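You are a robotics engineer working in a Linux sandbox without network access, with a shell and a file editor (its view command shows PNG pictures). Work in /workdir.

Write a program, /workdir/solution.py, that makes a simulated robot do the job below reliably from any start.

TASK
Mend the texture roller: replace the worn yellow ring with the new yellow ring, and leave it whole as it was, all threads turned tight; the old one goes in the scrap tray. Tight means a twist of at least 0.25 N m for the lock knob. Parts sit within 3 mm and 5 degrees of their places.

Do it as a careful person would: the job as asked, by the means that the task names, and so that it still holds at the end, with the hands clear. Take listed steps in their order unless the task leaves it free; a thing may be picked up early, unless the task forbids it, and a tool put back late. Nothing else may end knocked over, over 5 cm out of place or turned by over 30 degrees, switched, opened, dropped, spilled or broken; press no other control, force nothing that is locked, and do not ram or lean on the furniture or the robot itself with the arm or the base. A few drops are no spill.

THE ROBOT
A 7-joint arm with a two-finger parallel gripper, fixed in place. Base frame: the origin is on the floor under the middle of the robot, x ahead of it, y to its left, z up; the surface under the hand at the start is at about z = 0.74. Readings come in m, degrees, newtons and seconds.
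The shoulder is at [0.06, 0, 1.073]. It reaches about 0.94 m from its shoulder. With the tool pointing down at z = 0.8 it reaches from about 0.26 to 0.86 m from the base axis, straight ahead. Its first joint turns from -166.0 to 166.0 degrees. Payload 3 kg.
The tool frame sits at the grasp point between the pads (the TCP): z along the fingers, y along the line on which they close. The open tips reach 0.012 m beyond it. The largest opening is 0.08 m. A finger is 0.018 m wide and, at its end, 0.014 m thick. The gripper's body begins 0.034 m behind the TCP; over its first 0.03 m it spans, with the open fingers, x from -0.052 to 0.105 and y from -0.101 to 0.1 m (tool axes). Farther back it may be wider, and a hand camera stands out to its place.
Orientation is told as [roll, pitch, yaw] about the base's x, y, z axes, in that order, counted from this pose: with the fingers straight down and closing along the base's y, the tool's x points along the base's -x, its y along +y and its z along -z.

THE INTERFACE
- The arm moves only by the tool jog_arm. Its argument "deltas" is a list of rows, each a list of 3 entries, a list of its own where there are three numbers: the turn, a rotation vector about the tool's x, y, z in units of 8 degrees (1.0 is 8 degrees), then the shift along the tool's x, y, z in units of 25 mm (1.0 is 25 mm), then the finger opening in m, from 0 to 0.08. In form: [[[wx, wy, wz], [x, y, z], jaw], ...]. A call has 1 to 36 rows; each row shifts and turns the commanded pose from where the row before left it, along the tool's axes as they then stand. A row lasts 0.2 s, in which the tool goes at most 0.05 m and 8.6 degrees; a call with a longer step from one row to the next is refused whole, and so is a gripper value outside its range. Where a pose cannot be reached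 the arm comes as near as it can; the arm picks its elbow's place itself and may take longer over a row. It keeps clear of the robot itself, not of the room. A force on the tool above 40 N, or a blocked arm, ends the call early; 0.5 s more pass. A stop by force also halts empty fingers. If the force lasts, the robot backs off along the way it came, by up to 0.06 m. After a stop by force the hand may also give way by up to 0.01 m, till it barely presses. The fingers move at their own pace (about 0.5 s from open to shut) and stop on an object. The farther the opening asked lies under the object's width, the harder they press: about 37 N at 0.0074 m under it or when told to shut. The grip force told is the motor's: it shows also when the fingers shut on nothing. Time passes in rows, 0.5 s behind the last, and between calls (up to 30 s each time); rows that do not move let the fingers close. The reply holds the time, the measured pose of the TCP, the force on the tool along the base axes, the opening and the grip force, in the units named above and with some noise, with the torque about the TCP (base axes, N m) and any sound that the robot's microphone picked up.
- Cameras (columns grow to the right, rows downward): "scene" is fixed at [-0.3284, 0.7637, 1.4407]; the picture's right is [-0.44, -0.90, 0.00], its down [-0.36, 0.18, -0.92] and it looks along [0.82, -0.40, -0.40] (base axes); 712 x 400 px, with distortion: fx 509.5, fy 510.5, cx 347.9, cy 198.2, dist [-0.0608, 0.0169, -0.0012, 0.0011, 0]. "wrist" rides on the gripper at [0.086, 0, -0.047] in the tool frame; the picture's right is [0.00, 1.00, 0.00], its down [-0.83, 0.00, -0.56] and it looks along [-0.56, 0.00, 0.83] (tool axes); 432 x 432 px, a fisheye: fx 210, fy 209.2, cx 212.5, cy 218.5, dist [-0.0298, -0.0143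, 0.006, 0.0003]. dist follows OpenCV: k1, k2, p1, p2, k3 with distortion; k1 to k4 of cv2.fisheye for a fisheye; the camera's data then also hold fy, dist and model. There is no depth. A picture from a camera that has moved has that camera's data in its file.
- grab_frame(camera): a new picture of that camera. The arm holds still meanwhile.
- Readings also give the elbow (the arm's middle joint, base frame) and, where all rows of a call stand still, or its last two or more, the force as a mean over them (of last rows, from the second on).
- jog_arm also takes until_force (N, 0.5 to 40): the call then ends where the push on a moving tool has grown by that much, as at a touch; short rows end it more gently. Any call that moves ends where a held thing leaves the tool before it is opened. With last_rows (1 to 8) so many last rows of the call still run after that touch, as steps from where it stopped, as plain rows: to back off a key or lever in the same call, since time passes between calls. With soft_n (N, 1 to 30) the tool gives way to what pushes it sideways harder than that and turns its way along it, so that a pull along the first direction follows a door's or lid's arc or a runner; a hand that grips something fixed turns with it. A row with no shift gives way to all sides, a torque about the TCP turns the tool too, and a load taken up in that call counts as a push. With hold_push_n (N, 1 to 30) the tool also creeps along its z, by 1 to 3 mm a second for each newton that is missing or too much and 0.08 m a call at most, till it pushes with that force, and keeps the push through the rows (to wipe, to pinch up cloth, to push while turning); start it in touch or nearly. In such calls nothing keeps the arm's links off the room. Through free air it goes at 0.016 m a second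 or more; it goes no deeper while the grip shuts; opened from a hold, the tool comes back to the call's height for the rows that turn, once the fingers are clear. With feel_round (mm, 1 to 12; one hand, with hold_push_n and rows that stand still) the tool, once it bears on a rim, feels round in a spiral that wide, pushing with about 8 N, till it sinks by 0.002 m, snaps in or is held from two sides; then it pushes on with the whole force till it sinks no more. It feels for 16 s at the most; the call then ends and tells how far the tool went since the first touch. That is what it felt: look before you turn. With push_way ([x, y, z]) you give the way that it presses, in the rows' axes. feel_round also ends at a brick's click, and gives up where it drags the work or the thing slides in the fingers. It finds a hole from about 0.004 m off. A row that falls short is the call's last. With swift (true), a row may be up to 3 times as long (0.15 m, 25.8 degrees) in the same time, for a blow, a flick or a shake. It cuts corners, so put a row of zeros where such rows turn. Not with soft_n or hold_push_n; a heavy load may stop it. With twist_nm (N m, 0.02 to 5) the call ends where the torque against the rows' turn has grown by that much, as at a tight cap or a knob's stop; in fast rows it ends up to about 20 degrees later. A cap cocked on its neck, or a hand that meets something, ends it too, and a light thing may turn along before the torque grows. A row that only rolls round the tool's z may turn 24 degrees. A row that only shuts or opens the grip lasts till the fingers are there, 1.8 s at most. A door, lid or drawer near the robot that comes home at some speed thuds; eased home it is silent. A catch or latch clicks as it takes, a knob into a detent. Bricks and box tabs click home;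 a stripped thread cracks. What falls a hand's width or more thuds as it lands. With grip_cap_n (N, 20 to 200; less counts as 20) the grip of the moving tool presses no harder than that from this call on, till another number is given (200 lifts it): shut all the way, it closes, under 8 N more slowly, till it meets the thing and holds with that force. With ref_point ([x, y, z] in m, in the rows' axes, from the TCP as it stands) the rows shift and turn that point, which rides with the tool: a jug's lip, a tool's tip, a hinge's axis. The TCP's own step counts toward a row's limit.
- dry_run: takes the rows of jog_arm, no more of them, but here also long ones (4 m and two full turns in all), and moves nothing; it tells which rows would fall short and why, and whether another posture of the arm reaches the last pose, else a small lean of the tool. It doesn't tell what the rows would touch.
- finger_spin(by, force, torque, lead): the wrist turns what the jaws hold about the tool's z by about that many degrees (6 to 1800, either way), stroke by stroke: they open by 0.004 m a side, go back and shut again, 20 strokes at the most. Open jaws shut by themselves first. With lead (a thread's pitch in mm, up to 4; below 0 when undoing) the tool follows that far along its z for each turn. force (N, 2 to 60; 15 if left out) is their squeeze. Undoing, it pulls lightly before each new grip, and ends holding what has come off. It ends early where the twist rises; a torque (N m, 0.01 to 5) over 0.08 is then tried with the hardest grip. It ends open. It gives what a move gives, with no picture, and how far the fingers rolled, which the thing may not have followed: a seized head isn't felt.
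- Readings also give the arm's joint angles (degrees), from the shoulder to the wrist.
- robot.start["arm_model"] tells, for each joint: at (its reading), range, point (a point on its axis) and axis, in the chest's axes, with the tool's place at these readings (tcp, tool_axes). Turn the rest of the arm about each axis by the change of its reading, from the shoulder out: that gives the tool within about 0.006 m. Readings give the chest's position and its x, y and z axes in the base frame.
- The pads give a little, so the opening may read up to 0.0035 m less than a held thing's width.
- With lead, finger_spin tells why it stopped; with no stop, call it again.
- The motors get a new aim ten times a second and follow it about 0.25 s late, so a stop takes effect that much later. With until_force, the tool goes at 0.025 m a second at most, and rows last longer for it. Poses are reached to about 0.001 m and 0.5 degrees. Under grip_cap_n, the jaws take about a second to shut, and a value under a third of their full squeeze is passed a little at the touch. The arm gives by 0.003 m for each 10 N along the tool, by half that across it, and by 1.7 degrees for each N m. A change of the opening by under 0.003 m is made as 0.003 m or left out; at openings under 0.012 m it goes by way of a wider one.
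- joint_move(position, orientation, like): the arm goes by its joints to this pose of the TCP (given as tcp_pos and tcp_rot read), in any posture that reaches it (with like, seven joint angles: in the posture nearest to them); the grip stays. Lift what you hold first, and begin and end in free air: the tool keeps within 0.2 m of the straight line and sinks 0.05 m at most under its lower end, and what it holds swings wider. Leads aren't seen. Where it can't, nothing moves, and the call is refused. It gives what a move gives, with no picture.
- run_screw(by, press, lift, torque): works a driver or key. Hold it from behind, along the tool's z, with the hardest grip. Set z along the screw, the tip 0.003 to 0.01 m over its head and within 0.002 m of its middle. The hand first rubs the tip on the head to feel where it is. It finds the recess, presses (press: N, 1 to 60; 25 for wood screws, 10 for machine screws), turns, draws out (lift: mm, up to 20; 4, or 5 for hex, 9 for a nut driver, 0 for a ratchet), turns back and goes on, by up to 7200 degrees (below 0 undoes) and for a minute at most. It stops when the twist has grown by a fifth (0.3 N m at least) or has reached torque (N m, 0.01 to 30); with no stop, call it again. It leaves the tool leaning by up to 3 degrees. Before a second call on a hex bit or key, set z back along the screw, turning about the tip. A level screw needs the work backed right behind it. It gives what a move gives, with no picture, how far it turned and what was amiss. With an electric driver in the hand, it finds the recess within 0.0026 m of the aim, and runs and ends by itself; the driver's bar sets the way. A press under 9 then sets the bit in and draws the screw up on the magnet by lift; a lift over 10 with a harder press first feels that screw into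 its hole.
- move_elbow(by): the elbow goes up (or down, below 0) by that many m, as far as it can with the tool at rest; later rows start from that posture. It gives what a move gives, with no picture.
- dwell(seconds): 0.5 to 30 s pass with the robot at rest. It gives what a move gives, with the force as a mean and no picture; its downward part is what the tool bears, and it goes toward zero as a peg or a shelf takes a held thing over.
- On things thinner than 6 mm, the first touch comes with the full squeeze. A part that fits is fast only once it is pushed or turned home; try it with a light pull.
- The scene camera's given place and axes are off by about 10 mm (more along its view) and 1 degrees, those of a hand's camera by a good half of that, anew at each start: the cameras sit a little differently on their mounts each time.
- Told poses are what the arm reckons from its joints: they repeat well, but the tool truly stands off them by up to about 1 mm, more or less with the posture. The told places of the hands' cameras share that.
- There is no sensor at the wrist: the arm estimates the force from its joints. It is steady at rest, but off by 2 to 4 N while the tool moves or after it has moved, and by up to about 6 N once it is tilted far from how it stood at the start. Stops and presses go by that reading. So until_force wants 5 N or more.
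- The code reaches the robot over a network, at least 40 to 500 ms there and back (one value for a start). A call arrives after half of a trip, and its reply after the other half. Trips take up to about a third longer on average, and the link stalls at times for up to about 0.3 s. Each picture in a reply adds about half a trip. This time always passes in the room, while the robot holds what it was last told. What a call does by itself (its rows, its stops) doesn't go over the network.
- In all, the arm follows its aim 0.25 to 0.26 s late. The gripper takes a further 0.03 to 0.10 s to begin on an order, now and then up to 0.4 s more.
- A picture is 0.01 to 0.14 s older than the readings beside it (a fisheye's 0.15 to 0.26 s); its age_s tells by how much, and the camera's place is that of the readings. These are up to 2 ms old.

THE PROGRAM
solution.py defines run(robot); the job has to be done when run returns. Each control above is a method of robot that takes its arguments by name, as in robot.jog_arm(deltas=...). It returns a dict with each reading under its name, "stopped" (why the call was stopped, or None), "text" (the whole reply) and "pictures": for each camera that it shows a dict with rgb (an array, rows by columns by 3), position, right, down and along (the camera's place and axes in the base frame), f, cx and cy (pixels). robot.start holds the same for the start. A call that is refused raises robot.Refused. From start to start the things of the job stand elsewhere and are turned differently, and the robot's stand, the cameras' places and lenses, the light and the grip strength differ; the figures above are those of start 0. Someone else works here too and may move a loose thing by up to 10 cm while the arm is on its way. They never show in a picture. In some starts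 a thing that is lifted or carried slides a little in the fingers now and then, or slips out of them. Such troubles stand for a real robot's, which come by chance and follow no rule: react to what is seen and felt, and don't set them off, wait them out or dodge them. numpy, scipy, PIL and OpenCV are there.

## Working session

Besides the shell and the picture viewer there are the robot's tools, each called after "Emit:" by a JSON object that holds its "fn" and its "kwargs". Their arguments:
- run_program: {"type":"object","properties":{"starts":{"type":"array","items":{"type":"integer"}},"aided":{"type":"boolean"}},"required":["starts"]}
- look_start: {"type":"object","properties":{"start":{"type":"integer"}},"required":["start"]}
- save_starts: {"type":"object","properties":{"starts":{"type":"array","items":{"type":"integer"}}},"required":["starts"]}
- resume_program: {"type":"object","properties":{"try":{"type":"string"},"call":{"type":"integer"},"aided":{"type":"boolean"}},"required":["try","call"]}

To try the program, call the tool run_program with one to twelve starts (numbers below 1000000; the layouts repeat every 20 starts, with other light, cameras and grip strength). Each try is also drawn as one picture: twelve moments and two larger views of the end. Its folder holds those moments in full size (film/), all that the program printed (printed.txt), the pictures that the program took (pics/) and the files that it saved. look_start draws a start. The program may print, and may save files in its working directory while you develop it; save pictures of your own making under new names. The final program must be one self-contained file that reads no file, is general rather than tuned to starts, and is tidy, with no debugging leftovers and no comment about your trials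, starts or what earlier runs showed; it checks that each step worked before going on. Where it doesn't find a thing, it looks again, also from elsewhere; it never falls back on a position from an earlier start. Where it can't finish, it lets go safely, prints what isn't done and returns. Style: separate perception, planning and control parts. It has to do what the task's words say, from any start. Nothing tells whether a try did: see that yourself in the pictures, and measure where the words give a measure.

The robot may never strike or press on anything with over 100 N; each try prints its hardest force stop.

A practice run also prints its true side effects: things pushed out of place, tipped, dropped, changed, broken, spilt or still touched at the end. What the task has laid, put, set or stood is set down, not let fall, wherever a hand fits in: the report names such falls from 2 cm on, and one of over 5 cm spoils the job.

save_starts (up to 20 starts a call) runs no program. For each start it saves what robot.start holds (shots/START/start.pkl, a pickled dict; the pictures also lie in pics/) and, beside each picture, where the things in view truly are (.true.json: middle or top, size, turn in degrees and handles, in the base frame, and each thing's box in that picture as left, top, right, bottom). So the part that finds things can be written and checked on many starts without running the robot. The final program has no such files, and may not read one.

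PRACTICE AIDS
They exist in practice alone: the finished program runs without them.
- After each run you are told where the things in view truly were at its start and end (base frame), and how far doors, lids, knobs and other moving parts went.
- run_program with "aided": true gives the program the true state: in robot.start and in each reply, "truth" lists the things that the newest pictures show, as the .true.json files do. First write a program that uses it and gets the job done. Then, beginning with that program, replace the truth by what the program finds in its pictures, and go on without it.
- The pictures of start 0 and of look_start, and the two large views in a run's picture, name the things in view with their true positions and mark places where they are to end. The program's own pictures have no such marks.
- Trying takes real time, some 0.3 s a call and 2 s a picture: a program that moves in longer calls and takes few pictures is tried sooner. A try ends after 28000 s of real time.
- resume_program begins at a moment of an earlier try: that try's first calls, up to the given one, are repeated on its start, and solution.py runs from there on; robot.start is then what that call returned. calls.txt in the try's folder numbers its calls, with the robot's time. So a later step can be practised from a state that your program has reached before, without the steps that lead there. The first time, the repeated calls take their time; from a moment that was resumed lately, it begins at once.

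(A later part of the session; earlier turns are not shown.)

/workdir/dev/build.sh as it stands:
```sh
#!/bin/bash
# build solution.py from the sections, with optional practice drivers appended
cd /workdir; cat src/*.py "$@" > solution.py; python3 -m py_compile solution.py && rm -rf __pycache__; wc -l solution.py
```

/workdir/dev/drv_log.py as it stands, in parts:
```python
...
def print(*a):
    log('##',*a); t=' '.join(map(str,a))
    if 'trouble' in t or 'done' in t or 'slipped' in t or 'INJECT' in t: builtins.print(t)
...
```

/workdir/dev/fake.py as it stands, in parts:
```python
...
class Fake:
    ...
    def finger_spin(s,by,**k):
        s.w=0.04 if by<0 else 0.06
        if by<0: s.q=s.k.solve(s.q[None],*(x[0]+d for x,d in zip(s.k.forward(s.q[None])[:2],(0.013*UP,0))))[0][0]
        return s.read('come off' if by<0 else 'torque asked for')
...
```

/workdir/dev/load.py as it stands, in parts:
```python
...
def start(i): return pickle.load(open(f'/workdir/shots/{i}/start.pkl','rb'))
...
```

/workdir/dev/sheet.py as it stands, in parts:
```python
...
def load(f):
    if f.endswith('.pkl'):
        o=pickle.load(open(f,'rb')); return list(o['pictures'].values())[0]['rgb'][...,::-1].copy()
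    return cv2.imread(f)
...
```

Emit:
{"fn": "run_program", "kwargs": {"starts": [550,570,590]}}

```text
start 550: the program ran to its end; ended at 1146 s after 329 calls; force stops 0; side effects: none; picture: runs/054_start550/film.png
truly, at the start (base frame, m): red ring middle [0.3, 0.705, 0.776], turned 0.0 degrees; white spacer middle [0.3, 0.705, 0.79], turned 0.0 degrees; new yellow ring middle [0.365, 0.823, 0.75], turned 114.0 degrees; white spacer middle [0.3, 0.705, 0.819], turned 0.0 degrees; green ring middle [0.3, 0.705, 0.834], turned 0.0 degrees; white spacer middle [0.3, 0.705, 0.848], turned 0.0 degrees; red ring middle [0.3, 0.705, 0.863], turned 0.0 degrees; end flange middle [0.3, 0.705, 0.878], turned 0.0 degrees; lock knob middle [0.3, 0.705, 0.893], turned 0.0 degrees; worn yellow ring middle [0.3, 0.705, 0.805], turned 0.0 degrees; scrap tray top [0.03, 0.735, 0.744], turned 0.0 degrees
truly, at the end (base frame, m): red ring middle [0.3, 0.704, 0.776], turned 0.0 degrees; white spacer middle [0.3, 0.704, 0.79], turned 0.0 degrees; new yellow ring middle [0.3, 0.705, 0.805], turned 20.0 degrees; white spacer middle [0.3, 0.706, 0.819], turned -15.0 degrees; green ring middle [0.3, 0.705, 0.834], turned -45.0 degrees; white spacer middle [0.3, 0.705, 0.848], turned -16.0 degrees; red ring middle [0.3, 0.705, 0.863], turned -92.0 degrees; end flange middle [0.301, 0.705, 0.878], turned -30.0 degrees; lock knob middle [0.3, 0.705, 0.893], turned -16.0 degrees; worn yellow ring middle [0.03, 0.734, 0.754], turned -11.0 degrees; scrap tray top [0.03, 0.735, 0.744], turned 0.0 degrees; scrap tray middle [0.03, 0.735, 0.757], turned 0.0 degrees; leaflet middle [0.184, 1.035, 0.873], turned 6.0 degrees
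  trouble: the fingers could not get round the new yellow ring
  the new yellow ring has slipped out of the fingers
done

start 570: the program ran to its end; ended at 1067 s after 310 calls; force stops 0; side effects: none; picture: runs/054_start570/film.png
truly, at the start (base frame, m): red ring middle [0.3, 0.705, 0.776], turned 0.0 degrees; white spacer middle [0.3, 0.705, 0.79], turned 0.0 degrees; new yellow ring middle [0.365, 0.823, 0.75], turned 114.0 degrees; white spacer middle [0.3, 0.705, 0.819], turned 0.0 degrees; green ring middle [0.3, 0.705, 0.834], turned 0.0 degrees; white spacer middle [0.3, 0.705, 0.848], turned 0.0 degrees; red ring middle [0.3, 0.705, 0.863], turned 0.0 degrees; end flange middle [0.3, 0.705, 0.878], turned 0.0 degrees; lock knob middle [0.3, 0.705, 0.893], turned 0.0 degrees; worn yellow ring middle [0.3, 0.705, 0.805], turned 0.0 degrees; scrap tray top [0.03, 0.735, 0.744], turned 0.0 degrees
truly, at the end (base frame, m): red ring middle [0.3, 0.705, 0.776], turned 0.0 degrees; white spacer middle [0.3, 0.705, 0.79], turned 0.0 degrees; new yellow ring middle [0.3, 0.705, 0.805], turned 84.0 degrees; white spacer middle [0.3, 0.706, 0.819], turned 0.0 degrees; green ring middle [0.3, 0.706, 0.834], turned -15.0 degrees; white spacer middle [0.3, 0.705, 0.848], turned 15.0 degrees; red ring middle [0.299, 0.705, 0.863], turned -15.0 degrees; end flange middle [0.299, 0.705, 0.878], turned 15.0 degrees; lock knob middle [0.3, 0.705, 0.893], turned -11.0 degrees; worn yellow ring middle [0.032, 0.737, 0.754], turned -45.0 degrees; scrap tray top [0.03, 0.735, 0.744], turned 0.0 degrees; scrap tray middle [0.03, 0.735, 0.757], turned 0.0 degrees; leaflet middle [0.183, 1.035, 0.873], turned 6.0 degrees
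  trouble: the fingers could not get round the new yellow ring
done

start 590: the program ran to its end; ended at 1180 s after 309 calls; force stops 0; side effects: none; picture: runs/054_start590/film.png
truly, at the start (base frame, m): red ring middle [0.3, 0.705, 0.776], turned 0.0 degrees; white spacer middle [0.3, 0.705, 0.79], turned 0.0 degrees; new yellow ring middle [0.365, 0.823, 0.75], turned 114.0 degrees; white spacer middle [0.3, 0.705, 0.819], turned 0.0 degrees; green ring middle [0.3, 0.705, 0.834], turned 0.0 degrees; white spacer middle [0.3, 0.705, 0.848], turned 0.0 degrees; red ring middle [0.3, 0.705, 0.863], turned 0.0 degrees; end flange middle [0.3, 0.705, 0.878], turned 0.0 degrees; lock knob middle [0.3, 0.705, 0.893], turned 0.0 degrees; worn yellow ring middle [0.3, 0.705, 0.805], turned 0.0 degrees; scrap tray top [0.03, 0.735, 0.744], turned 0.0 degrees
truly, at the end (base frame, m): red ring middle [0.3, 0.705, 0.776], turned 0.0 degrees; white spacer middle [0.3, 0.705, 0.79], turned 0.0 degrees; new yellow ring middle [0.3, 0.705, 0.805], turned -66.0 degrees; white spacer middle [0.3, 0.705, 0.819], turned -90.0 degrees; green ring middle [0.3, 0.705, 0.834], turned -15.0 degrees; white spacer middle [0.3, 0.706, 0.848], turned 15.0 degrees; red ring middle [0.3, 0.705, 0.863], turned 1.0 degrees; end flange middle [0.299, 0.705, 0.878], turned 16.0 degrees; lock knob middle [0.3, 0.705, 0.893], turned -21.0 degrees; worn yellow ring middle [0.029, 0.733, 0.754], turned 45.0 degrees; scrap tray top [0.03, 0.735, 0.744], turned 0.0 degrees; scrap tray middle [0.03, 0.735, 0.757], turned 0.0 degrees; leaflet middle [0.184, 1.035, 0.873], turned 6.0 degrees
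  trouble: the fingers could not get round the new yellow ring
done
```

```bash
cd /workdir; cat /tmp/gaps_a.txt; for s in 550 590; do echo "=== $s"; grep -A62 -m1 "## put on the new yellow" runs/054_start$s/log.txt | grep -v "fit_disc\|blend\|PICTURE" | cut -c1-190; done; python3 - <<'EOF'
import json
for cam in('scene','wrist'):
    for x in json.load(open(f'/workdir/shots/10/pics/000_{cam}.true.json'))['things']:
        if 'leaf' in x['name']: print(x)
EOF
```

```text
047_start520 None swings 102 92s links<20mm: {} flange<12mm: {}
047_start521 None swings 1 56s links<20mm: {} flange<12mm: {}
047_start522 None swings 0 58s links<20mm: {'take off the top spacer': 18} flange<12mm: {}
047_start523 None swings 1 76s links<20mm: {'take off the end flange': 18, 'put on the middle spacer': 16} flange<12mm: {}
047_start524 None swings 0 119s links<20mm: {} flange<12mm: {}
047_start525 None swings 1 89s links<20mm: {'put on the green ring': 12} flange<12mm: {}
  trouble: the hand did not get to its place
047_start526 None swings 100 128s links<20mm: {} flange<12mm: {}
047_start527 None swings 1 69s links<20mm: {} flange<12mm: {}
047_start528 None swings 0 124s links<20mm: {} flange<12mm: {}
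047_start529 None swings 0 82s links<20mm: {} flange<12mm: {}
  trouble: there is no free way
  trouble: there is no free way
  trouble: there is no free way
  trouble: there is no free way
  trouble: there is no free way
048_start531 take off the lock knob swings 0 5s links<20mm: {} flange<12mm: {}
048_start532 None swings 2 88s links<20mm: {} flange<12mm: {}
048_start533 None swings 0 84s links<20mm: {} flange<12mm: {}
048_start534 None swings 1 93s links<20mm: {} flange<12mm: {}
048_start535 None swings 1 82s links<20mm: {'put on the new yellow ring': 16} flange<12mm: {}
048_start536 None swings 0 73s links<20mm: {} flange<12mm: {}
048_start537 None swings 1 60s links<20mm: {} flange<12mm: {}
048_start538 None swings 0 101s links<20mm: {'take off the green ring': 16, 'take off the worn yellow ring': 14, 'put the worn yellow ring in the scrap tray': 18} flange<12mm: {}
=== 550
## put on the new yellow ring
     plan grip NONE
     plan first NONE
     plan first NONE
     plan press [67.01  33.583  0.   ] cost 2.11 [0.407 0.798 0.775] [  50.   82.   32.   47.  -50.   26. -160.]
142 jog_ar 7  t544 [0.0313, 0.7341, 0.9396] [0.5, -0.1, 135.1] F [-2.6, -1.5, -3.2] w 0.0694   
143 jog_ar 21  t550 [0.4071, 0.7979, 0.8353] [0.0, 33.4, -113.1] F [-1.7, 0.2, 2.1] w 0.0794   
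144 jog_ar 22 {'until_force': 6} t555 [0.4073, 0.797, 0.775] [-0.2, 33.2, -113.3] F [-1.2, 2.0, 2.7] w 0.0794 stopped in row 22: the force on the tool changed by as much as was asked; the co
145 jog_ar 18 {'hold_push_n': 8} t559 [0.4561, 0.7483, 0.7742] [-0.9, 33.6, -113.8] F [-3.5, 3.4, 8.6] w 0.0799   
146 jog_ar 2  t560 [0.4556, 0.7477, 0.8083] [0.2, 33.3, -113.1] F [-1.5, 0.1, 0.5] w 0.0794   
##   trouble: the fingers could not get round the new yellow ring
-- call 146
## look for the new yellow ring
     plan looks_down [51.79 35.    0.  ] cost 0.26 [0.429 0.714 1.022] [  50.   36.   16.   87.  -33.   26. -147.]
147 jog_ar 5  t562 [0.4563, 0.7471, 0.94] [0.2, 33.3, -113.1] F [-1.1, 1.2, -0.9] w 0.0794   
148 jog_ar 4  t564 [0.4309, 0.7137, 1.0225] [-0.2, 35.0, -128.5] F [-1.1, 1.9, -1.3] w 0.0794   
     spot_part new yellow ring: ['[0.4137 0.776  0.75  ] tilt 0 '] (3s)
     plan looks_down [81.772 35.     0.   ] cost 0.71 [0.43  0.678 0.842] [  23.   61.   41.   90.  -56.   14. -172.]
151 jog_ar 9  t572 [0.4306, 0.6783, 0.8438] [0.0, 35.0, -98.4] F [0.2, 0.8, 0.4] w 0.0794   
     plan looks_down [81.6 35.   0. ] cost 0.65 [0.434 0.718 0.842] [  28.   66.   42.   80.  -52.   19. -176.]
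154 jog_ar 4  t575 [0.4315, 0.6785, 0.9401] [-0.1, 34.8, -98.5] F [-0.2, 2.3, 0.0] w 0.0794   
155 jog_ar 6  t577 [0.4352, 0.7181, 0.8439] [0.0, 34.9, -98.4] F [-1.4, -0.3, 1.1] w 0.0794   
     plan looks_down [66.5  35.    0.12] cost 1.24 [0.346 0.755 0.962] [  56.   42.   15.   88.  -28.   18. -158.]
158 jog_ar 4  t580 [0.4354, 0.7181, 0.9412] [-0.1, 34.8, -98.5] F [0.6, 1.8, -0.6] w 0.0794   
159 jog_ar 4  t582 [0.3483, 0.7545, 0.9641] [0.0, 35.0, -113.6] F [0.6, 0.6, 0.5] w 0.0794   
     pin_down new yellow ring True [0.4138 0.7758 0.75  ] tilt 0  (8s)
-- call 161
## put on the new yellow ring
     plan grip [120.  46.] cost 4.95 [0.415 0.773 0.759] [51. 86. 26. 37. 26. 44. 92.]
     plan first [61.17  28.125  0.   ] cost 2.19 [0.413 0.774 0.759] [  60.   75.   10.   54.  -22.   24. -164.]
     plan first [59.967 27.776  0.   ] cost 2.13 [0.413 0.774 0.759] [  59.   75.   11.   54.  -25.   25. -161.]
162 jog_ar 8  t600 [0.4136, 0.7747, 0.8204] [-0.3, 27.7, -120.1] F [-1.3, 1.2, 0.8] w 0.0794   
165 jog_ar 15 {'until_force': 6} t605 [0.4129, 0.7736, 0.7605] [-0.3, 27.7, -120.2] F [0.6, 3.4, 1.1] w 0.0794   
166 jog_ar 1  t606 [0.4121, 0.7739, 0.7585] [0.1, 28.0, -120.1] F [-0.2, 2.5, -0.6] w 0.0794   
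167 jog_ar 1 {'grip_cap_n': 40} t608 [0.4122, 0.7741, 0.7588] [0.1, 28.0, -120.0] F [0.1, 2.7, -0.4] w 0.0543  mean force: [0.06, 2.82, -0.34] 
     plan spots [149.96  46.     0.5 ] cost 1.54 [0.503 0.52  0.759] [44. 61. -6. 72. 50. 75. 43.]
     plan bring [-120.04   28.  ] cost 0.93 [0.502 0.523 0.759] [52. 72. -2. 47. -3. 89. -8.]
     low_route [0.413 0.775 0.819] [0.486 0.561 0.819] [0.499 0.523 0.819] [0.499 0.523 0.819] 
168 jog_ar 19  t615 [0.4204, 0.7515, 0.82] [0.0, 28.1, -129.5] F [0.0, 3.5, -0.3] w 0.0 stopped in row 5: the held thing left the tool; the commanded pose is now the measured one  
##   the new yellow ring has slipped out of the fingers
-- call 168
## look for the new yellow ring
     plan looks_down [35.5 35.   0. ] cost 0.21 [0.386 0.727 1.022] [  58.   36.   12.   84.  -43.   37. -120.]
169 jog_ar 1  t617 [0.4205, 0.7514, 0.82] [0.0, 28.1, -129.5] F [-0.1, 3.0, -0.2] w 0.0648  mean force: [-0.22, 3.03, -0.13] 
170 jog_ar 4  t618 [0.4202, 0.751, 0.9401] [0.0, 28.1, -129.5] F [0.9, -0.3, -1.2] w 0.0648   
171 jog_ar 4  t620 [0.3861, 0.7264, 1.0228] [-0.1, 34.9, -144.8] F [0.6, 1.7, 0.5] w 0.0799   
     spot_part new yellow ring: ['[0.4143 0.7749 0.75  ] tilt 0 '] (3s)
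     plan looks_down [80.4 35.   0. ] cost 0.88 [0.429 0.677 0.842] [  24.   60.   40.   90.  -56.   13. -170.]
174 jog_ar 11  t629 [0.4291, 0.6773, 0.8425] [0.0, 34.9, -99.7] F [-1.0, 2.8, 0.4] w 0.0799   
     plan looks_down [80.3 35.   0. ] cost 0.66 [0.435 0.717 0.842] [  30.   65.   40.   80.  -51.   17. -175.]
177 jog_ar 4  t632 [0.4294, 0.6765, 0.939] [0.0, 34.7, -99.8] F [-0.6, 2.1, -0.1] w 0.0799   
178 jog_ar 6  t634 [0.4338, 0.7171, 0.8426] [0.0, 34.9, -99.7] F [-2.4, 0.8, 0.6] w 0.0799   
=== 590
## put on the new yellow ring
     plan grip NONE
     plan first NONE
     plan first NONE
     plan press [67.602 34.527  0.   ] cost 2.07 [0.406 0.798 0.775] [  52.   81.   27.   48.  -45.   23. -162.]
147 jog_ar 6  t589 [0.0288, 0.7341, 0.94] [0.1, -0.2, 134.8] F [1.0, 0.4, 0.1] w 0.0694   
148 jog_ar 21  t594 [0.4057, 0.799, 0.8349] [-0.1, 34.4, -112.2] F [-2.1, -0.2, 1.6] w 0.08   
149 jog_ar 22 {'until_force': 6} t599 [0.406, 0.8001, 0.7762] [-0.2, 34.4, -112.4] F [-1.0, 0.0, 3.5] w 0.08 stopped in row 22: the force on the tool changed by as much as was asked; the com
150 jog_ar 18 {'hold_push_n': 8} t604 [0.4544, 0.7511, 0.7759] [-0.8, 34.7, -112.7] F [-0.3, 0.5, 8.6] w 0.08   
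151 jog_ar 2  t605 [0.4548, 0.7495, 0.8111] [-0.3, 34.4, -112.4] F [-0.5, -1.6, 2.1] w 0.08   
##   trouble: the fingers could not get round the new yellow ring
-- call 151
## look for the new yellow ring
     plan looks_down [52.769 35.     0.   ] cost 0.27 [0.429 0.715 1.022] [  49.   36.   16.   87.  -32.   26. -148.]
152 jog_ar 5  t607 [0.4549, 0.7496, 0.9408] [-0.3, 34.4, -112.4] F [2.0, 0.0, 1.8] w 0.08   
153 jog_ar 4  t609 [0.4285, 0.7147, 1.0222] [0.4, 35.2, -127.3] F [-1.8, -0.2, 2.2] w 0.08   
     spot_part top spacer: [] 
     spot_part new yellow ring: ['[0.4137 0.7741 0.75  ] tilt 0 '] (3s)
     plan looks_down [82.57 35.    0.  ] cost 0.62 [0.43  0.675 0.842] [  22.   61.   43.   90.  -57.   15. -173.]
156 jog_ar 9  t618 [0.4303, 0.6756, 0.8423] [0.6, 35.3, -97.0] F [0.5, -0.4, 3.0] w 0.08   
     plan looks_down [82.554 35.     0.   ] cost 0.49 [0.437 0.716 0.842] [  27.   67.   43.   79.  -53.   19. -178.]
159 jog_ar 4  t622 [0.4291, 0.6755, 0.9406] [0.5, 35.2, -97.1] F [0.4, 0.5, 2.1] w 0.08   
160 jog_ar 6  t624 [0.4371, 0.717, 0.8432] [0.3, 35.2, -97.2] F [-1.2, 0.4, 1.6] w 0.08   
     plan looks_down [67.627 35.     0.12 ] cost 1.25 [0.348 0.753 0.962] [  55.   42.   16.   88.  -27.   18. -160.]
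163 jog_ar 4  t627 [0.4368, 0.7167, 0.9405] [0.3, 35.1, -97.2] F [1.4, 0.1, -0.2] w 0.08   
164 jog_ar 4  t629 [0.348, 0.7534, 0.9627] [0.2, 35.5, -112.2] F [-0.5, 0.3, 2.5] w 0.08   
     pin_down new yellow ring True [0.4155 0.7736 0.75  ] tilt 0  (9s)
-- call 166
## put on the new yellow ring
     plan grip [120.  46.] cost 4.27 [0.417 0.771 0.759] [50. 85. 26. 38. 26. 44. 92.]
     plan first [60.896 24.595  0.   ] cost 1.70 [0.415 0.772 0.759] [  43.   87.   50.   47.  -70.   42. -152.]
     plan first [57.438 25.32   0.   ] cost 1.64 [0.414 0.772 0.759] [  44.   85.   45.   48.  -68.   40. -147.]
167 jog_ar 8  t648 [0.4148, 0.7732, 0.8207] [0.2, 25.4, -122.6] F [1.6, -2.2, 0.9] w 0.08   
170 jog_ar 16 {'until_force': 6} t654 [0.4139, 0.7714, 0.7601] [0.2, 25.3, -122.6] F [0.3, 2.1, 2.0] w 0.08   
171 jog_ar 1  t655 [0.4134, 0.771, 0.7598] [-0.2, 25.6, -122.4] F [-0.1, 0.8, -0.7] w 0.08   
172 jog_ar 1  t656 [0.4133, 0.7709, 0.7594] [-0.1, 25.5, -122.4] F [-0.9, 0.6, -0.7] w 0.08   
173 jog_ar 1 {'grip_cap_n': 40} t657 [0.4134, 0.7706, 0.7591] [-0.1, 25.5, -122.4] F [-0.4, 0.7, -0.7] w 0.0542  mean force: [-0.63, 0.9, -0.94] 
     plan spots [147.595  46.      0.499] cost 1.54 [0.502 0.519 0.759] [44. 60. -6. 75. 51. 73. 44.]
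     plan bring [-122.405   25.5  ] cost 0.88 [0.5   0.523 0.759] [51. 67. -1. 55. -2. 83. -6.]
     low_route [0.413 0.77  0.819] [0.487 0.56  0.819] [0.5   0.523 0.819] [0.5   0.523 0.819] 
174 jog_ar 29  t669 [0.5007, 0.5242, 0.8206] [-0.4, 25.4, 57.4] F [-0.2, 0.8, -0.1] w 0.0542   
177 jog_ar 12 {'until_force': 6} t675 [0.5017, 0.5243, 0.7645] [-0.4, 25.3, 57.5] F [-1.2, -0.2, 1.0] w 0.0542   
178 jog_ar 14 {'until_force': 6} t678 [0.5015, 0.524, 0.7587] [-0.3, 25.4, 57.5] F [-0.5, -1.2, 1.2] w 0.0542 stopped in row 9: the force on the tool changed by as much as was asked; the com
179 jog_ar 1  t679 [0.5015, 0.524, 0.7587] [-0.4, 25.4, 57.5] F [-0.2, -1.0, 0.5] w 0.0694  mean force: [-0.29, -0.91, 0.58] 
-- call 179
## put on the new yellow ring
     plan grip [165.  46.] cost 0.30 [0.502 0.52  0.759] [32. 70. 14. 57. 23. 83. 46.]
180 jog_ar 7  t681 [0.5012, 0.5248, 0.9394] [-0.3, 25.3, 57.6] F [1.3, -1.3, 2.3] w 0.0694   
181 jog_ar 16  t686 [0.5019, 0.521, 0.8195] [0.2, 46.3, -15.0] F [0.8, -1.4, 0.3] w 0.0792   
184 jog_ar 16 {'until_force': 6} t693 [0.5023, 0.5207, 0.7585] [0.0, 46.3, -15.2] F [3.5, -1.2, 0.1] w 0.0792   
```

```bash
cd /workdir; dev/build.sh; cat dev/t_starts.py | head -50; (OMP_NUM_THREADS=1 timeout 300 python3 dev/fake.py -v 047_start526 > /tmp/f526.txt 2>&1 &) ; OMP_NUM_THREADS=1 timeout 400 python3 dev/t_starts.py 2>&1 | tail -30; cat /tmp/f526.txt | tr '\n' ';'; tail -2 /tmp/gaps_a.txt
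```

```text
2090 solution.py
"""survey kinematics from every saved start"""
import sys,os; A=sys.argv[1:]; sys.argv=['x']; __name__='y'
exec(open('/workdir/dev/fake.py').read())
pole=Post(np.array([-0.17,0.165,0]),0.02,2)
for i in sorted(int(x) for x in os.listdir('/workdir/shots'))[int(A[0])::2]:
    if i<int(A[1]): continue
    r=Fake(i); job=r.job=Job(r); arm=job.arm; s=start(i); q0=np.degrees(arm.joints).round()
    T=np.array(layout(i)['lock knob']['centre']) if 'lock knob' in layout(i) else None
    found=[find_roller(arm.view_of(s,c),np.zeros(3),1.0,0.005) for c in('wrist','scene')]
    roller=next((f for f in found if f is not None),None)
    P=job.planner.clear_of_mast(arm.joints); low=[]
    _j=r.jog_arm
    try:
        for q in P: arm.swing_to(q)
        for turn,lean,back,height in SURVEY:
            b=heading_of(roller-arm.kinematics.shoulder)
            job.look_from(roller-back*level(b)+height*UP,b+turn,lean,[Post(roller,0.04,TABLE+SEATS[-1]+0.005)])
        res='ok'
    except Exception as e: res=repr(e)
    _print(i,q0,np.round(s['tcp_pos'],2),np.round(s['tcp_rot']),len(P),[None if f is None else round(float(apart(f,T))*1e3) for f in found],res,r.swings)
Traceback (most recent call last):
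  File "/workdir/dev/t_starts.py", line 5, in <module>
    for i in sorted(int(x) for x in os.listdir('/workdir/shots'))[int(A[0])::2]:
                                                                      ~^^^
IndexError: list index out of range
048_start538 None swings 0 101s links<20mm: {'take off the green ring': 16, 'take off the worn yellow ring': 14, 'put the worn yellow ring in the scrap tray': 18} flange<12mm: {}
048_start539 None swings 0 73s links<20mm: {} flange<12mm: {}
```

```bash
cd /workdir; ls shots | wc -l; OMP_NUM_THREADS=1 timeout 560 python3 dev/t_starts.py 0 0 > /tmp/s0.txt 2>&1 & cd /workdir; OMP_NUM_THREADS=1 timeout 560 python3 dev/t_starts.py 1 0 > /tmp/s1.txt 2>&1; wait; cat /tmp/s0.txt /tmp/s1.txt | wc -l; cat /tmp/s0.txt /tmp/s1.txt | grep -v " ok " | cut -c1-200; echo moved-first: $(cat /tmp/s0.txt /tmp/s1.txt | grep -c "\] [1-4] \["); cat /tmp/f526.txt | tr '\n' ';'
```

```text
80
80
moved-first: 17
take off the lock knob;take off the end flange;take off the upper red ring;take off the top spacer;take off the green ring;take off the middle spacer;take off the worn yellow ring;put the worn yellow ring in the scrap tray;put on the new yellow ring;put on the middle spacer;put on the green ring;put on the top spacer;put on the upper red ring;put on the end flange;put on the lock knob;turn the lock knob tight;look the work over;047_start526 None swings 0 high 31.2 s calls 138 132s;
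```

```bash
cd /workdir; dev/build.sh; cp -r src dev/src_055; grep -c "pickle\|open(" solution.py; awk 'length>100' solution.py | wc -l
```

```text
2090 solution.py
0
0
```

Emit:
{"fn": "run_program", "kwargs": {"starts": [600,601,602,603,604,605,606,607,608,609]}}

```text
start 600: the program ran to its end; ended at 2218 s after 566 calls; force stops 0; side effects: none; picture: runs/055_start600/film.png
truly, at the start (base frame, m): red ring middle [0.781, 0.216, 0.776], turned -45.0 degrees; white spacer middle [0.781, 0.216, 0.79], turned -45.0 degrees; new yellow ring middle [0.865, 0.35, 0.75], turned 142.0 degrees; white spacer middle [0.781, 0.216, 0.819], turned -45.0 degrees; green ring middle [0.781, 0.216, 0.834], turned -45.0 degrees; white spacer middle [0.781, 0.216, 0.848], turned -45.0 degrees; red ring middle [0.781, 0.216, 0.863], turned -45.0 degrees; end flange middle [0.781, 0.216, 0.878], turned -45.0 degrees; lock knob middle [0.781, 0.216, 0.893], turned -45.0 degrees; worn yellow ring middle [0.781, 0.216, 0.805], turned -45.0 degrees; scrap tray top [0.612, 0.428, 0.744], turned -45.0 degrees
truly, at the end (base frame, m): red ring middle [0.782, 0.216, 0.776], turned -45.0 degrees; white spacer middle [0.782, 0.216, 0.79], turned -45.0 degrees; new yellow ring middle [0.781, 0.216, 0.805], turned -131.0 degrees; white spacer middle [0.781, 0.216, 0.819], turned -121.0 degrees; green ring middle [0.782, 0.215, 0.834], turned -45.0 degrees; white spacer middle [0.781, 0.215, 0.848], turned -30.0 degrees; red ring middle [0.782, 0.215, 0.863], turned -60.0 degrees; end flange middle [0.782, 0.216, 0.878], turned -37.0 degrees; lock knob middle [0.781, 0.216, 0.893], turned 0.0 degrees; worn yellow ring middle [0.609, 0.431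, 0.754], turned 165.0 degrees; scrap tray top [0.612, 0.428, 0.744], turned -45.0 degrees; scrap tray middle [0.612, 0.428, 0.757], turned -45.0 degrees
look at the bench
take off the lock knob
take off the end flange
take off the upper red ring
take off the top spacer
take off the green ring
take off the middle spacer
take off the worn yellow ring
put the worn yellow ring in the scrap tray
put on the new yellow ring
  the new yellow ring has slipped out of the fingers
look for the new yellow ring
put on the new yellow ring
put on the new yellow ring
put on the middle spacer
  the middle spacer has slipped out of the fingers
look for the middle spacer
put on the middle spacer
put on the green ring
put on the top spacer
put on the upper red ring
put on the end flange
  the end flange has slipped out of the fingers
look for the end flange
put on the end flange
  the end flange has slipped out of the fingers
look for the end flange
put on the end flange
put on the lock knob
  the lock knob has slipped out of the fingers
look for the lock knob
put on the lock knob
turn the lock knob tight
  trouble: the lock knob does not come off
turn the lock knob tight
  trouble: the lock knob does not come off
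turn the lock knob tight
  trouble: the lock knob did not come to rest at the expected height
lay the lock knob down
put on the lock knob
turn the lock knob tight
look the work over
done

start 601: the program ran to its end; ended at 973 s after 274 calls; force stops 0; side effects: none; picture: runs/055_start601/film.png
truly, at the start (base frame, m): red ring middle [0.3, 0.755, 0.776], turned 0.0 degrees; white spacer middle [0.3, 0.755, 0.79], turned 0.0 degrees; new yellow ring middle [0.417, 0.71, 0.75], turned 29.0 degrees; white spacer middle [0.3, 0.755, 0.819], turned 0.0 degrees; green ring middle [0.3, 0.755, 0.834], turned 0.0 degrees; white spacer middle [0.3, 0.755, 0.848], turned 0.0 degrees; red ring middle [0.3, 0.755, 0.863], turned 0.0 degrees; end flange middle [0.3, 0.755, 0.878], turned 0.0 degrees; lock knob middle [0.3, 0.755, 0.893], turned 0.0 degrees; worn yellow ring middle [0.3, 0.755, 0.805], turned 0.0 degrees; scrap tray top [0.03, 0.785, 0.744], turned 0.0 degrees
truly, at the end (base frame, m): red ring middle [0.3, 0.755, 0.776], turned 0.0 degrees; white spacer middle [0.3, 0.756, 0.79], turned 0.0 degrees; new yellow ring middle [0.299, 0.755, 0.805], turned 44.0 degrees; white spacer middle [0.3, 0.755, 0.819], turned -14.0 degrees; green ring middle [0.3, 0.755, 0.834], turned -60.0 degrees; white spacer middle [0.3, 0.755, 0.848], turned 30.0 degrees; red ring middle [0.3, 0.756, 0.863], turned -15.0 degrees; end flange middle [0.3, 0.756, 0.878], turned 1.0 degrees; lock knob middle [0.3, 0.755, 0.893], turned -10.0 degrees; worn yellow ring middle [0.03, 0.784, 0.754], turned -1.0 degrees; scrap tray top [0.03, 0.785, 0.744], turned 0.0 degrees; scrap tray middle [0.03, 0.785, 0.757], turned 0.0 degrees; leaflet middle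 [0.346, 1.071, 0.873], turned -1.0 degrees
look at the bench
take off the lock knob
take off the end flange
take off the upper red ring
take off the top spacer
take off the green ring
take off the middle spacer
take off the worn yellow ring
put the worn yellow ring in the scrap tray
put on the new yellow ring
put on the middle spacer
put on the green ring
put on the top spacer
put on the upper red ring
put on the end flange
put on the lock knob
turn the lock knob tight
look the work over
done

start 602: the program ran to its end; ended at 1112 s after 300 calls; force stops 0; side effects: none; picture: runs/055_start602/film.png
truly, at the start (base frame, m): red ring middle [0.357, 0.569, 0.776], turned -45.0 degrees; white spacer middle [0.357, 0.569, 0.79], turned -45.0 degrees; new yellow ring middle [0.684, 0.446, 0.75], turned 119.0 degrees; white spacer middle [0.357, 0.569, 0.819], turned -45.0 degrees; green ring middle [0.357, 0.569, 0.834], turned -45.0 degrees; white spacer middle [0.357, 0.569, 0.848], turned -45.0 degrees; red ring middle [0.357, 0.569, 0.863], turned -45.0 degrees; end flange middle [0.357, 0.569, 0.878], turned -45.0 degrees; lock knob middle [0.357, 0.569, 0.893], turned -45.0 degrees; worn yellow ring middle [0.357, 0.569, 0.805], turned -45.0 degrees; scrap tray top [0.187, 0.781, 0.744], turned -45.0 degrees
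truly, at the end (base frame, m): red ring middle [0.357, 0.569, 0.776], turned -45.0 degrees; white spacer middle [0.357, 0.569, 0.79], turned -45.0 degrees; new yellow ring middle [0.358, 0.569, 0.805], turned 119.0 degrees; white spacer middle [0.357, 0.569, 0.819], turned 124.0 degrees; green ring middle [0.357, 0.569, 0.834], turned -45.0 degrees; white spacer middle [0.357, 0.569, 0.848], turned -30.0 degrees; red ring middle [0.357, 0.569, 0.863], turned -60.0 degrees; end flange middle [0.357, 0.569, 0.878], turned -45.0 degrees; lock knob middle [0.357, 0.569, 0.893], turned -74.0 degrees; worn yellow ring middle [0.187, 0.782, 0.754], turned 89.0 degrees; scrap tray top [0.187, 0.781, 0.744], turned -45.0 degrees; scrap tray middle [0.187, 0.781, 0.757], turned -45.0 degrees
look at the bench
take off the lock knob
take off the end flange
take off the upper red ring
take off the top spacer
take off the green ring
take off the middle spacer
  the middle spacer has slipped out of the fingers
look for the middle spacer
take off the worn yellow ring
put the worn yellow ring in the scrap tray
put on the new yellow ring
put on the middle spacer
put on the middle spacer
put on the green ring
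put on the top spacer
put on the upper red ring
put on the end flange
put on the lock knob
turn the lock knob tight
look the work over
done

start 603: the program ran to its end; ended at 964 s after 265 calls; force stops 0; side effects: none; picture: runs/055_start603/film.png
truly, at the start (base frame, m): red ring middle [0.357, 0.569, 0.776], turned -45.0 degrees; white spacer middle [0.357, 0.569, 0.79], turned -45.0 degrees; new yellow ring middle [0.283, 0.448, 0.75], turned 57.0 degrees; white spacer middle [0.357, 0.569, 0.819], turned -45.0 degrees; green ring middle [0.357, 0.569, 0.834], turned -45.0 degrees; white spacer middle [0.357, 0.569, 0.848], turned -45.0 degrees; red ring middle [0.357, 0.569, 0.863], turned -45.0 degrees; end flange middle [0.357, 0.569, 0.878], turned -45.0 degrees; lock knob middle [0.357, 0.569, 0.893], turned -45.0 degrees; worn yellow ring middle [0.357, 0.569, 0.805], turned -45.0 degrees; scrap tray top [0.188, 0.781, 0.744], turned -45.0 degrees
truly, at the end (base frame, m): red ring middle [0.357, 0.569, 0.776], turned -45.0 degrees; white spacer middle [0.357, 0.569, 0.79], turned -45.0 degrees; new yellow ring middle [0.357, 0.569, 0.805], turned 71.0 degrees; white spacer middle [0.358, 0.569, 0.819], turned -30.0 degrees; green ring middle [0.358, 0.569, 0.834], turned -60.0 degrees; white spacer middle [0.358, 0.569, 0.848], turned -45.0 degrees; red ring middle [0.358, 0.569, 0.863], turned -30.0 degrees; end flange middle [0.358, 0.569, 0.878], turned -60.0 degrees; lock knob middle [0.357, 0.569, 0.893], turned -88.0 degrees; worn yellow ring middle [0.189, 0.782, 0.754], turned 44.0 degrees; scrap tray top [0.188, 0.781, 0.744], turned -45.0 degrees; scrap tray middle [0.188, 0.781, 0.757], turned -45.0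 degrees; leaflet middle [0.529, 0.821, 0.873], turned -35.0 degrees
look at the bench
take off the lock knob
take off the end flange
take off the upper red ring
take off the top spacer
take off the green ring
take off the middle spacer
take off the worn yellow ring
put the worn yellow ring in the scrap tray
put on the new yellow ring
put on the middle spacer
put on the green ring
put on the top spacer
put on the upper red ring
put on the end flange
put on the lock knob
turn the lock knob tight
look the work over
done

start 604: the program ran to its end; ended at 1087 s after 323 calls; force stops 0; side effects: none; picture: runs/055_start604/film.png
truly, at the start (base frame, m): red ring middle [0.322, -0.534, 0.776], turned -135.0 degrees; white spacer middle [0.322, -0.534, 0.79], turned -135.0 degrees; new yellow ring middle [0.368, -0.654, 0.75], turned 145.0 degrees; white spacer middle [0.322, -0.534, 0.819], turned -135.0 degrees; green ring middle [0.322, -0.534, 0.834], turned -135.0 degrees; white spacer middle [0.322, -0.534, 0.848], turned -135.0 degrees; red ring middle [0.322, -0.534, 0.863], turned -135.0 degrees; end flange middle [0.322, -0.534, 0.878], turned -135.0 degrees; lock knob middle [0.322, -0.534, 0.893], turned -135.0 degrees; worn yellow ring middle [0.322, -0.534, 0.805], turned -135.0 degrees; scrap tray top [0.534, -0.364, 0.744], turned -135.0 degrees; scrap tray middle [0.534, -0.364, 0.757], turned -135.0 degrees
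truly, at the end (base frame, m): red ring middle [0.322, -0.533, 0.776], turned -135.0 degrees; white spacer middle [0.322, -0.533, 0.79], turned -135.0 degrees; new yellow ring middle [0.322, -0.534, 0.805], turned 116.0 degrees; white spacer middle [0.321, -0.534, 0.819], turned -150.0 degrees; green ring middle [0.321, -0.534, 0.834], turned -150.0 degrees; white spacer middle [0.321, -0.534, 0.848], turned -165.0 degrees; red ring middle [0.322, -0.533, 0.863], turned -105.0 degrees; end flange middle [0.321, -0.534, 0.878], turned -136.0 degrees; lock knob middle [0.322, -0.534, 0.893], turned -153.0 degrees; worn yellow ring middle [0.534, -0.367, 0.754], turned -74.0 degrees; scrap tray top [0.534, -0.364, 0.744], turned -135.0 degrees; scrap tray middle [0.534, -0.364, 0.757], turned -135.0 degrees
look at the bench
take off the lock knob
take off the end flange
take off the upper red ring
take off the top spacer
take off the green ring
take off the middle spacer
take off the worn yellow ring
put the worn yellow ring in the scrap tray
  the worn yellow ring has slipped out of the fingers
look for the worn yellow ring
put the worn yellow ring in the scrap tray
put on the new yellow ring
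put on the middle spacer
put on the green ring
put on the top spacer
put on the upper red ring
put on the end flange
  the end flange has slipped out of the fingers
look for the end flange
put on the end flange
put on the lock knob
turn the lock knob tight
look the work over
done

start 605: the program ran to its end; ended at 1082 s after 321 calls; force stops 0; side effects: none; picture: runs/055_start605/film.png
truly, at the start (base frame, m): red ring middle [0.35, 0.655, 0.776], turned 0.0 degrees; white spacer middle [0.35, 0.655, 0.79], turned 0.0 degrees; new yellow ring middle [0.323, 0.771, 0.75], turned 64.0 degrees; white spacer middle [0.35, 0.655, 0.819], turned 0.0 degrees; green ring middle [0.35, 0.655, 0.834], turned 0.0 degrees; white spacer middle [0.35, 0.655, 0.848], turned 0.0 degrees; red ring middle [0.35, 0.655, 0.863], turned 0.0 degrees; end flange middle [0.35, 0.655, 0.878], turned 0.0 degrees; lock knob middle [0.35, 0.655, 0.893], turned 0.0 degrees; worn yellow ring middle [0.35, 0.655, 0.805], turned 0.0 degrees; scrap tray top [0.08, 0.685, 0.744], turned 0.0 degrees
truly, at the end (base frame, m): red ring middle [0.35, 0.655, 0.776], turned 0.0 degrees; white spacer middle [0.35, 0.655, 0.79], turned 0.0 degrees; new yellow ring middle [0.35, 0.655, 0.805], turned 35.0 degrees; white spacer middle [0.35, 0.655, 0.819], turned 0.0 degrees; green ring middle [0.35, 0.655, 0.834], turned 0.0 degrees; white spacer middle [0.35, 0.656, 0.848], turned 30.0 degrees; red ring middle [0.35, 0.655, 0.863], turned -30.0 degrees; end flange middle [0.351, 0.655, 0.878], turned 15.0 degrees; lock knob middle [0.35, 0.655, 0.893], turned -21.0 degrees; worn yellow ring middle [0.08, 0.687, 0.754], turned 95.0 degrees; scrap tray top [0.08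, 0.685, 0.744], turned 0.0 degrees; scrap tray middle [0.08, 0.685, 0.757], turned 0.0 degrees; leaflet middle [0.44, 0.97, 0.873], turned 10.0 degrees
look at the bench
take off the lock knob
take off the end flange
take off the upper red ring
take off the top spacer
take off the green ring
take off the middle spacer
take off the worn yellow ring
put the worn yellow ring in the scrap tray
  trouble: the fingers did not close on the worn yellow ring
look for the worn yellow ring
put the worn yellow ring in the scrap tray
put on the new yellow ring
put on the new yellow ring
put on the middle spacer
put on the green ring
put on the top spacer
put on the upper red ring
put on the end flange
put on the lock knob
turn the lock knob tight
look the work over
done

start 606: the program ran to its end; ended at 1021 s after 290 calls; force stops 0; side effects: none; picture: runs/055_start606/film.png
truly, at the start (base frame, m): red ring middle [0.555, -0.2, 0.776], turned -90.0 degrees; white spacer middle [0.555, -0.2, 0.79], turned -90.0 degrees; new yellow ring middle [0.557, -0.335, 0.75], turned -59.0 degrees; white spacer middle [0.555, -0.2, 0.819], turned -90.0 degrees; green ring middle [0.555, -0.2, 0.834], turned -90.0 degrees; white spacer middle [0.555, -0.2, 0.848], turned -90.0 degrees; red ring middle [0.555, -0.2, 0.863], turned -90.0 degrees; end flange middle [0.555, -0.2, 0.878], turned -90.0 degrees; lock knob middle [0.555, -0.2, 0.893], turned -90.0 degrees; worn yellow ring middle [0.555, -0.2, 0.805], turned -90.0 degrees; scrap tray top [0.585, 0.07, 0.744], turned -90.0 degrees; scrap tray middle [0.585, 0.07, 0.757], turned -90.0 degrees
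truly, at the end (base frame, m): red ring middle [0.555, -0.2, 0.776], turned -90.0 degrees; white spacer middle [0.555, -0.2, 0.79], turned -90.0 degrees; new yellow ring middle [0.555, -0.2, 0.805], turned -45.0 degrees; white spacer middle [0.555, -0.2, 0.819], turned 0.0 degrees; green ring middle [0.555, -0.2, 0.834], turned -90.0 degrees; white spacer middle [0.555, -0.2, 0.848], turned -135.0 degrees; red ring middle [0.556, -0.2, 0.863], turned -75.0 degrees; end flange middle [0.555, -0.201, 0.878], turned -75.0 degrees; lock knob middle [0.555, -0.2, 0.893], turned -106.0 degrees; worn yellow ring middle [0.582, 0.071, 0.754], turned 140.0 degrees; scrap tray top [0.585, 0.07, 0.744], turned -90.0 degrees; scrap tray middle [0.585, 0.07, 0.757], turned -90.0 degrees
look at the bench
take off the lock knob
take off the end flange
take off the upper red ring
take off the top spacer
take off the green ring
take off the middle spacer
take off the worn yellow ring
put the worn yellow ring in the scrap tray
put the worn yellow ring in the scrap tray
put the worn yellow ring in the scrap tray
put on the new yellow ring
put on the middle spacer
put on the green ring
put on the top spacer
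put on the upper red ring
put on the end flange
put on the lock knob
turn the lock knob tight
look the work over
done

start 607: the program ran to its end; ended at 1125 s after 286 calls; force stops 0; side effects: none; picture: runs/055_start607/film.png
truly, at the start (base frame, m): red ring middle [0.755, -0.2, 0.776], turned -90.0 degrees; white spacer middle [0.755, -0.2, 0.79], turned -90.0 degrees; new yellow ring middle [0.631, -0.096, 0.75], turned -174.0 degrees; white spacer middle [0.755, -0.2, 0.819], turned -90.0 degrees; green ring middle [0.755, -0.2, 0.834], turned -90.0 degrees; white spacer middle [0.755, -0.2, 0.848], turned -90.0 degrees; red ring middle [0.755, -0.2, 0.863], turned -90.0 degrees; end flange middle [0.755, -0.2, 0.878], turned -90.0 degrees; lock knob middle [0.755, -0.2, 0.893], turned -90.0 degrees; worn yellow ring middle [0.755, -0.2, 0.805], turned -90.0 degrees
truly, at the end (base frame, m): red ring middle [0.756, -0.2, 0.776], turned -90.0 degrees; white spacer middle [0.756, -0.2, 0.79], turned -90.0 degrees; new yellow ring middle [0.755, -0.2, 0.805], turned -160.0 degrees; white spacer middle [0.754, -0.2, 0.819], turned -75.0 degrees; green ring middle [0.755, -0.2, 0.834], turned -90.0 degrees; white spacer middle [0.755, -0.2, 0.848], turned -90.0 degrees; red ring middle [0.754, -0.2, 0.863], turned -90.0 degrees; end flange middle [0.756, -0.2, 0.878], turned -75.0 degrees; lock knob middle [0.755, -0.2, 0.893], turned -93.0 degrees; worn yellow ring middle [0.782, 0.069, 0.754], turned -74.0 degrees; scrap tray top [0.785, 0.07, 0.744], turned -90.0 degrees; scrap tray middle [0.785, 0.07, 0.757], turned -90.0 degrees; leaflet middle [1.14, -0.134, 0.873], turned -82.0 degrees
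look at the bench
take off the lock knob
take off the end flange
take off the upper red ring
  the upper red ring has slipped out of the fingers
look for the upper red ring
take off the top spacer
take off the green ring
take off the middle spacer
take off the worn yellow ring
put the worn yellow ring in the scrap tray
put on the new yellow ring
put on the middle spacer
put on the green ring
put on the top spacer
put on the upper red ring
put on the end flange
put on the lock knob
turn the lock knob tight
look the work over
done

start 608: the program ran to its end; ended at 1029 s after 272 calls; force stops 0; side effects: none; picture: runs/055_start608/film.png
truly, at the start (base frame, m): red ring middle [0.569, 0.357, 0.776], turned -45.0 degrees; white spacer middle [0.569, 0.357, 0.79], turned -45.0 degrees; new yellow ring middle [0.79, 0.123, 0.75], turned 174.0 degrees; white spacer middle [0.569, 0.357, 0.819], turned -45.0 degrees; green ring middle [0.569, 0.357, 0.834], turned -45.0 degrees; white spacer middle [0.569, 0.357, 0.848], turned -45.0 degrees; red ring middle [0.569, 0.357, 0.863], turned -45.0 degrees; end flange middle [0.569, 0.357, 0.878], turned -45.0 degrees; lock knob middle [0.569, 0.357, 0.893], turned -45.0 degrees; worn yellow ring middle [0.569, 0.357, 0.805], turned -45.0 degrees; scrap tray top [0.4, 0.569, 0.744], turned -45.0 degrees
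truly, at the end (base frame, m): red ring middle [0.569, 0.358, 0.776], turned -45.0 degrees; white spacer middle [0.569, 0.358, 0.79], turned -45.0 degrees; new yellow ring middle [0.569, 0.357, 0.805], turned -127.0 degrees; white spacer middle [0.569, 0.356, 0.819], turned -46.0 degrees; green ring middle [0.57, 0.357, 0.833], turned -77.0 degrees; white spacer middle [0.569, 0.357, 0.848], turned 13.0 degrees; red ring middle [0.57, 0.357, 0.862], turned -78.0 degrees; end flange middle [0.57, 0.357, 0.877], turned -49.0 degrees; lock knob middle [0.569, 0.357, 0.892], turned 148.0 degrees; worn yellow ring middle [0.401, 0.571, 0.754], turned 165.0 degrees; scrap tray top [0.4, 0.569, 0.744], turned -45.0 degrees; scrap tray middle [0.4, 0.569, 0.757], turned -45.0 degrees; leaflet middle [0.712, 0.677, 0.873], turned -64.0 degrees
look at the bench
take off the lock knob
take off the end flange
take off the upper red ring
take off the top spacer
take off the green ring
take off the middle spacer
take off the worn yellow ring
put the worn yellow ring in the scrap tray
put on the new yellow ring
put on the middle spacer
put on the green ring
put on the top spacer
put on the upper red ring
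put on the end flange
put on the lock knob
turn the lock knob tight
look the work over
done

start 609: the program ran to its end; ended at 973 s after 272 calls; force stops 0; side effects: none; picture: runs/055_start609/film.png
truly, at the start (base frame, m): red ring middle [0.569, 0.428, 0.776], turned -45.0 degrees; white spacer middle [0.569, 0.428, 0.79], turned -45.0 degrees; new yellow ring middle [0.683, 0.363, 0.75], turned 106.0 degrees; white spacer middle [0.569, 0.428, 0.819], turned -45.0 degrees; green ring middle [0.569, 0.428, 0.834], turned -45.0 degrees; white spacer middle [0.569, 0.428, 0.848], turned -45.0 degrees; red ring middle [0.569, 0.428, 0.863], turned -45.0 degrees; end flange middle [0.569, 0.428, 0.878], turned -45.0 degrees; lock knob middle [0.569, 0.428, 0.893], turned -45.0 degrees; worn yellow ring middle [0.569, 0.428, 0.805], turned -45.0 degrees; scrap tray top [0.4, 0.64, 0.744], turned -45.0 degrees
truly, at the end (base frame, m): red ring middle [0.569, 0.428, 0.776], turned -45.0 degrees; white spacer middle [0.569, 0.428, 0.79], turned -45.0 degrees; new yellow ring middle [0.569, 0.428, 0.805], turned 121.0 degrees; white spacer middle [0.569, 0.427, 0.819], turned -45.0 degrees; green ring middle [0.57, 0.427, 0.834], turned -75.0 degrees; white spacer middle [0.569, 0.428, 0.848], turned -60.0 degrees; red ring middle [0.57, 0.428, 0.863], turned -75.0 degrees; end flange middle [0.57, 0.427, 0.878], turned -60.0 degrees; lock knob middle [0.569, 0.428, 0.893], turned -75.0 degrees; worn yellow ring middle [0.4, 0.638, 0.754], turned -30.0 degrees; scrap tray top [0.4, 0.64, 0.744], turned -45.0 degrees; scrap tray middle [0.4, 0.64, 0.757], turned -45.0 degrees; leaflet middle [0.757, 0.664, 0.873], turned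 -55.0 degrees
look at the bench
take off the lock knob
take off the end flange
take off the upper red ring
take off the top spacer
take off the green ring
take off the middle spacer
take off the worn yellow ring
put the worn yellow ring in the scrap tray
put on the new yellow ring
put on the middle spacer
put on the green ring
put on the top spacer
put on the upper red ring
put on the end flange
put on the lock knob
turn the lock knob tight
look the work over
done
```

```bash
cd /workdir; cp solution.py dev/sol_055.py; grep -n "PITCH_MM\|TIGHT_NM =" src/a_head.py; for r in 055_start608 055_start600 048_start532 047_start524 055_start609; do echo "$r: $(grep finger_spin runs/$r/calls.txt | awk '{printf "%s(%s) ",$1,$2}')"; done; grep -h "finger" runs/054_start570/log.txt | cut -c1-420 | tail -5
cat > solution.py <<'EOF'
def show(robot):
    for t in robot.grab_frame(camera='wrist').get('truth', []):
        if 'knob' in t['name'] or 'flange' in t['name'] or 'ring' in t['name']:
            print({k: v for k, v in t.items() if k not in ('box', 'size', 'handles')})
def run(robot):
    print(robot.start['text'])
    show(robot)
    for tq in (0.3, 0.5):
        r = robot.finger_spin(by=90, lead=2.0, force=25, torque=tq)
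        print(r['text'].split('\n')[-3:])
        print([(t['name'], t.get('centre'), t.get('yaw', t.get('turn'))) for t in robot.grab_frame(camera='wrist').get('truth', []) if 'knob' in t['name']])
EOF
```

```text
76:PITCH_MM = 1.5
77:TIGHT_NM = 0.25
055_start608: 24(121.1) 26(185.4) 28(248.0) 248(870.5) 250(938.2) 253(981.3) 258(998.5) 
055_start600: 24(121.5) 26(186.0) 28(248.6) 389(1244.1) 392(1310.9) 394(1374.3) 399(1411.2) 404(1437.0) 409(1462.5) 414(1470.2) 419(1477.7) 424(1485.3) 429(1493.0) 434(1500.7) 439(1508.4) 444(1548.1) 449(1573.7) 454(1599.3) 459(1606.9) 464(1614.4) 469(1622.0) 474(1629.6) 479(1637.1) 484(1644.5) 489(1686.4) 494(1711.9) 499(1737.1) 504(1744.6) 509(1815.7) 511(1883.8) 513(1930.9) 546(2063.6) 548(2130.1) 550(2178.7) 552(2192.1) 
048_start532: 25(131.3) 27(195.4) 29(256.3) 307(947.9) 309(1013.6) 311(1060.7) 313(1073.7) 
047_start524: 24(120.9) 26(184.6) 28(245.0) 256(865.7) 258(930.4) 263(970.1) 265(983.4) 275(1067.4) 280(1146.0) 282(1193.1) 307(1317.9) 309(1383.1) 311(1429.3) 313(1442.7) 
055_start609: 26(122.9) 28(198.5) 30(244.4) 251(827.0) 253(892.7) 256(932.2) 258(945.0) 
##   trouble: the fingers could not get round the new yellow ring
290 finger 0 {'by': 900.0, 'lead': 1.5, 'force': 25, 'torque': 0.5} t924 [0.3, 0.705, 0.8982] [0.5, 0.2, 59.3] F [-1.6, 1.0, -0.5] w 0.0587  mean force: [-1.38, 0.53, -0.69]|fingers rolled: 900.0|strokes: 7 [ 60.  47.  16.  74. -13.  60.  18.]
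292 finger 0 {'by': 900.0, 'lead': 1.5, 'force': 25, 'torque': 0.5} t990 [0.2996, 0.7052, 0.897] [0.1, 0.9, 58.8] F [-0.8, 1.2, -0.6] w 0.0587  mean force: [-0.74, 1.13, -0.6]|fingers rolled: 900.0|strokes: 7 [ 60.  48.  16.  73. -13.  61.  19.]
294 finger 0 {'by': 900.0, 'lead': 1.5, 'force': 25, 'torque': 0.5} t1027 [0.2998, 0.7053, 0.9015] [0.1, 0.2, 156.3] F [-0.6, -0.7, -0.9] w 0.0587 the twist at the wrist rose to the torque asked for mean force: [-0.48, -0.82, -0.91]|fingers rolled: 299.0|strokes: 5 [ 50.  51.  32.  74. -27.  63. -72.]
296 finger 0 {'by': 90.0, 'lead': 1.5, 'force': 25, 'torque': 0.5} t1041 [0.2983, 0.7058, 0.8995] [0.0, 0.1, 153.7] F [-0.2, 0.2, -2.2] w 0.0587 the twist at the wrist rose to the torque asked for mean force: [-0.21, 0.25, -2.24]|fingers rolled: 1.0|strokes: 2 [ 50.  51.  31.  74. -27.  63. -70.]
```

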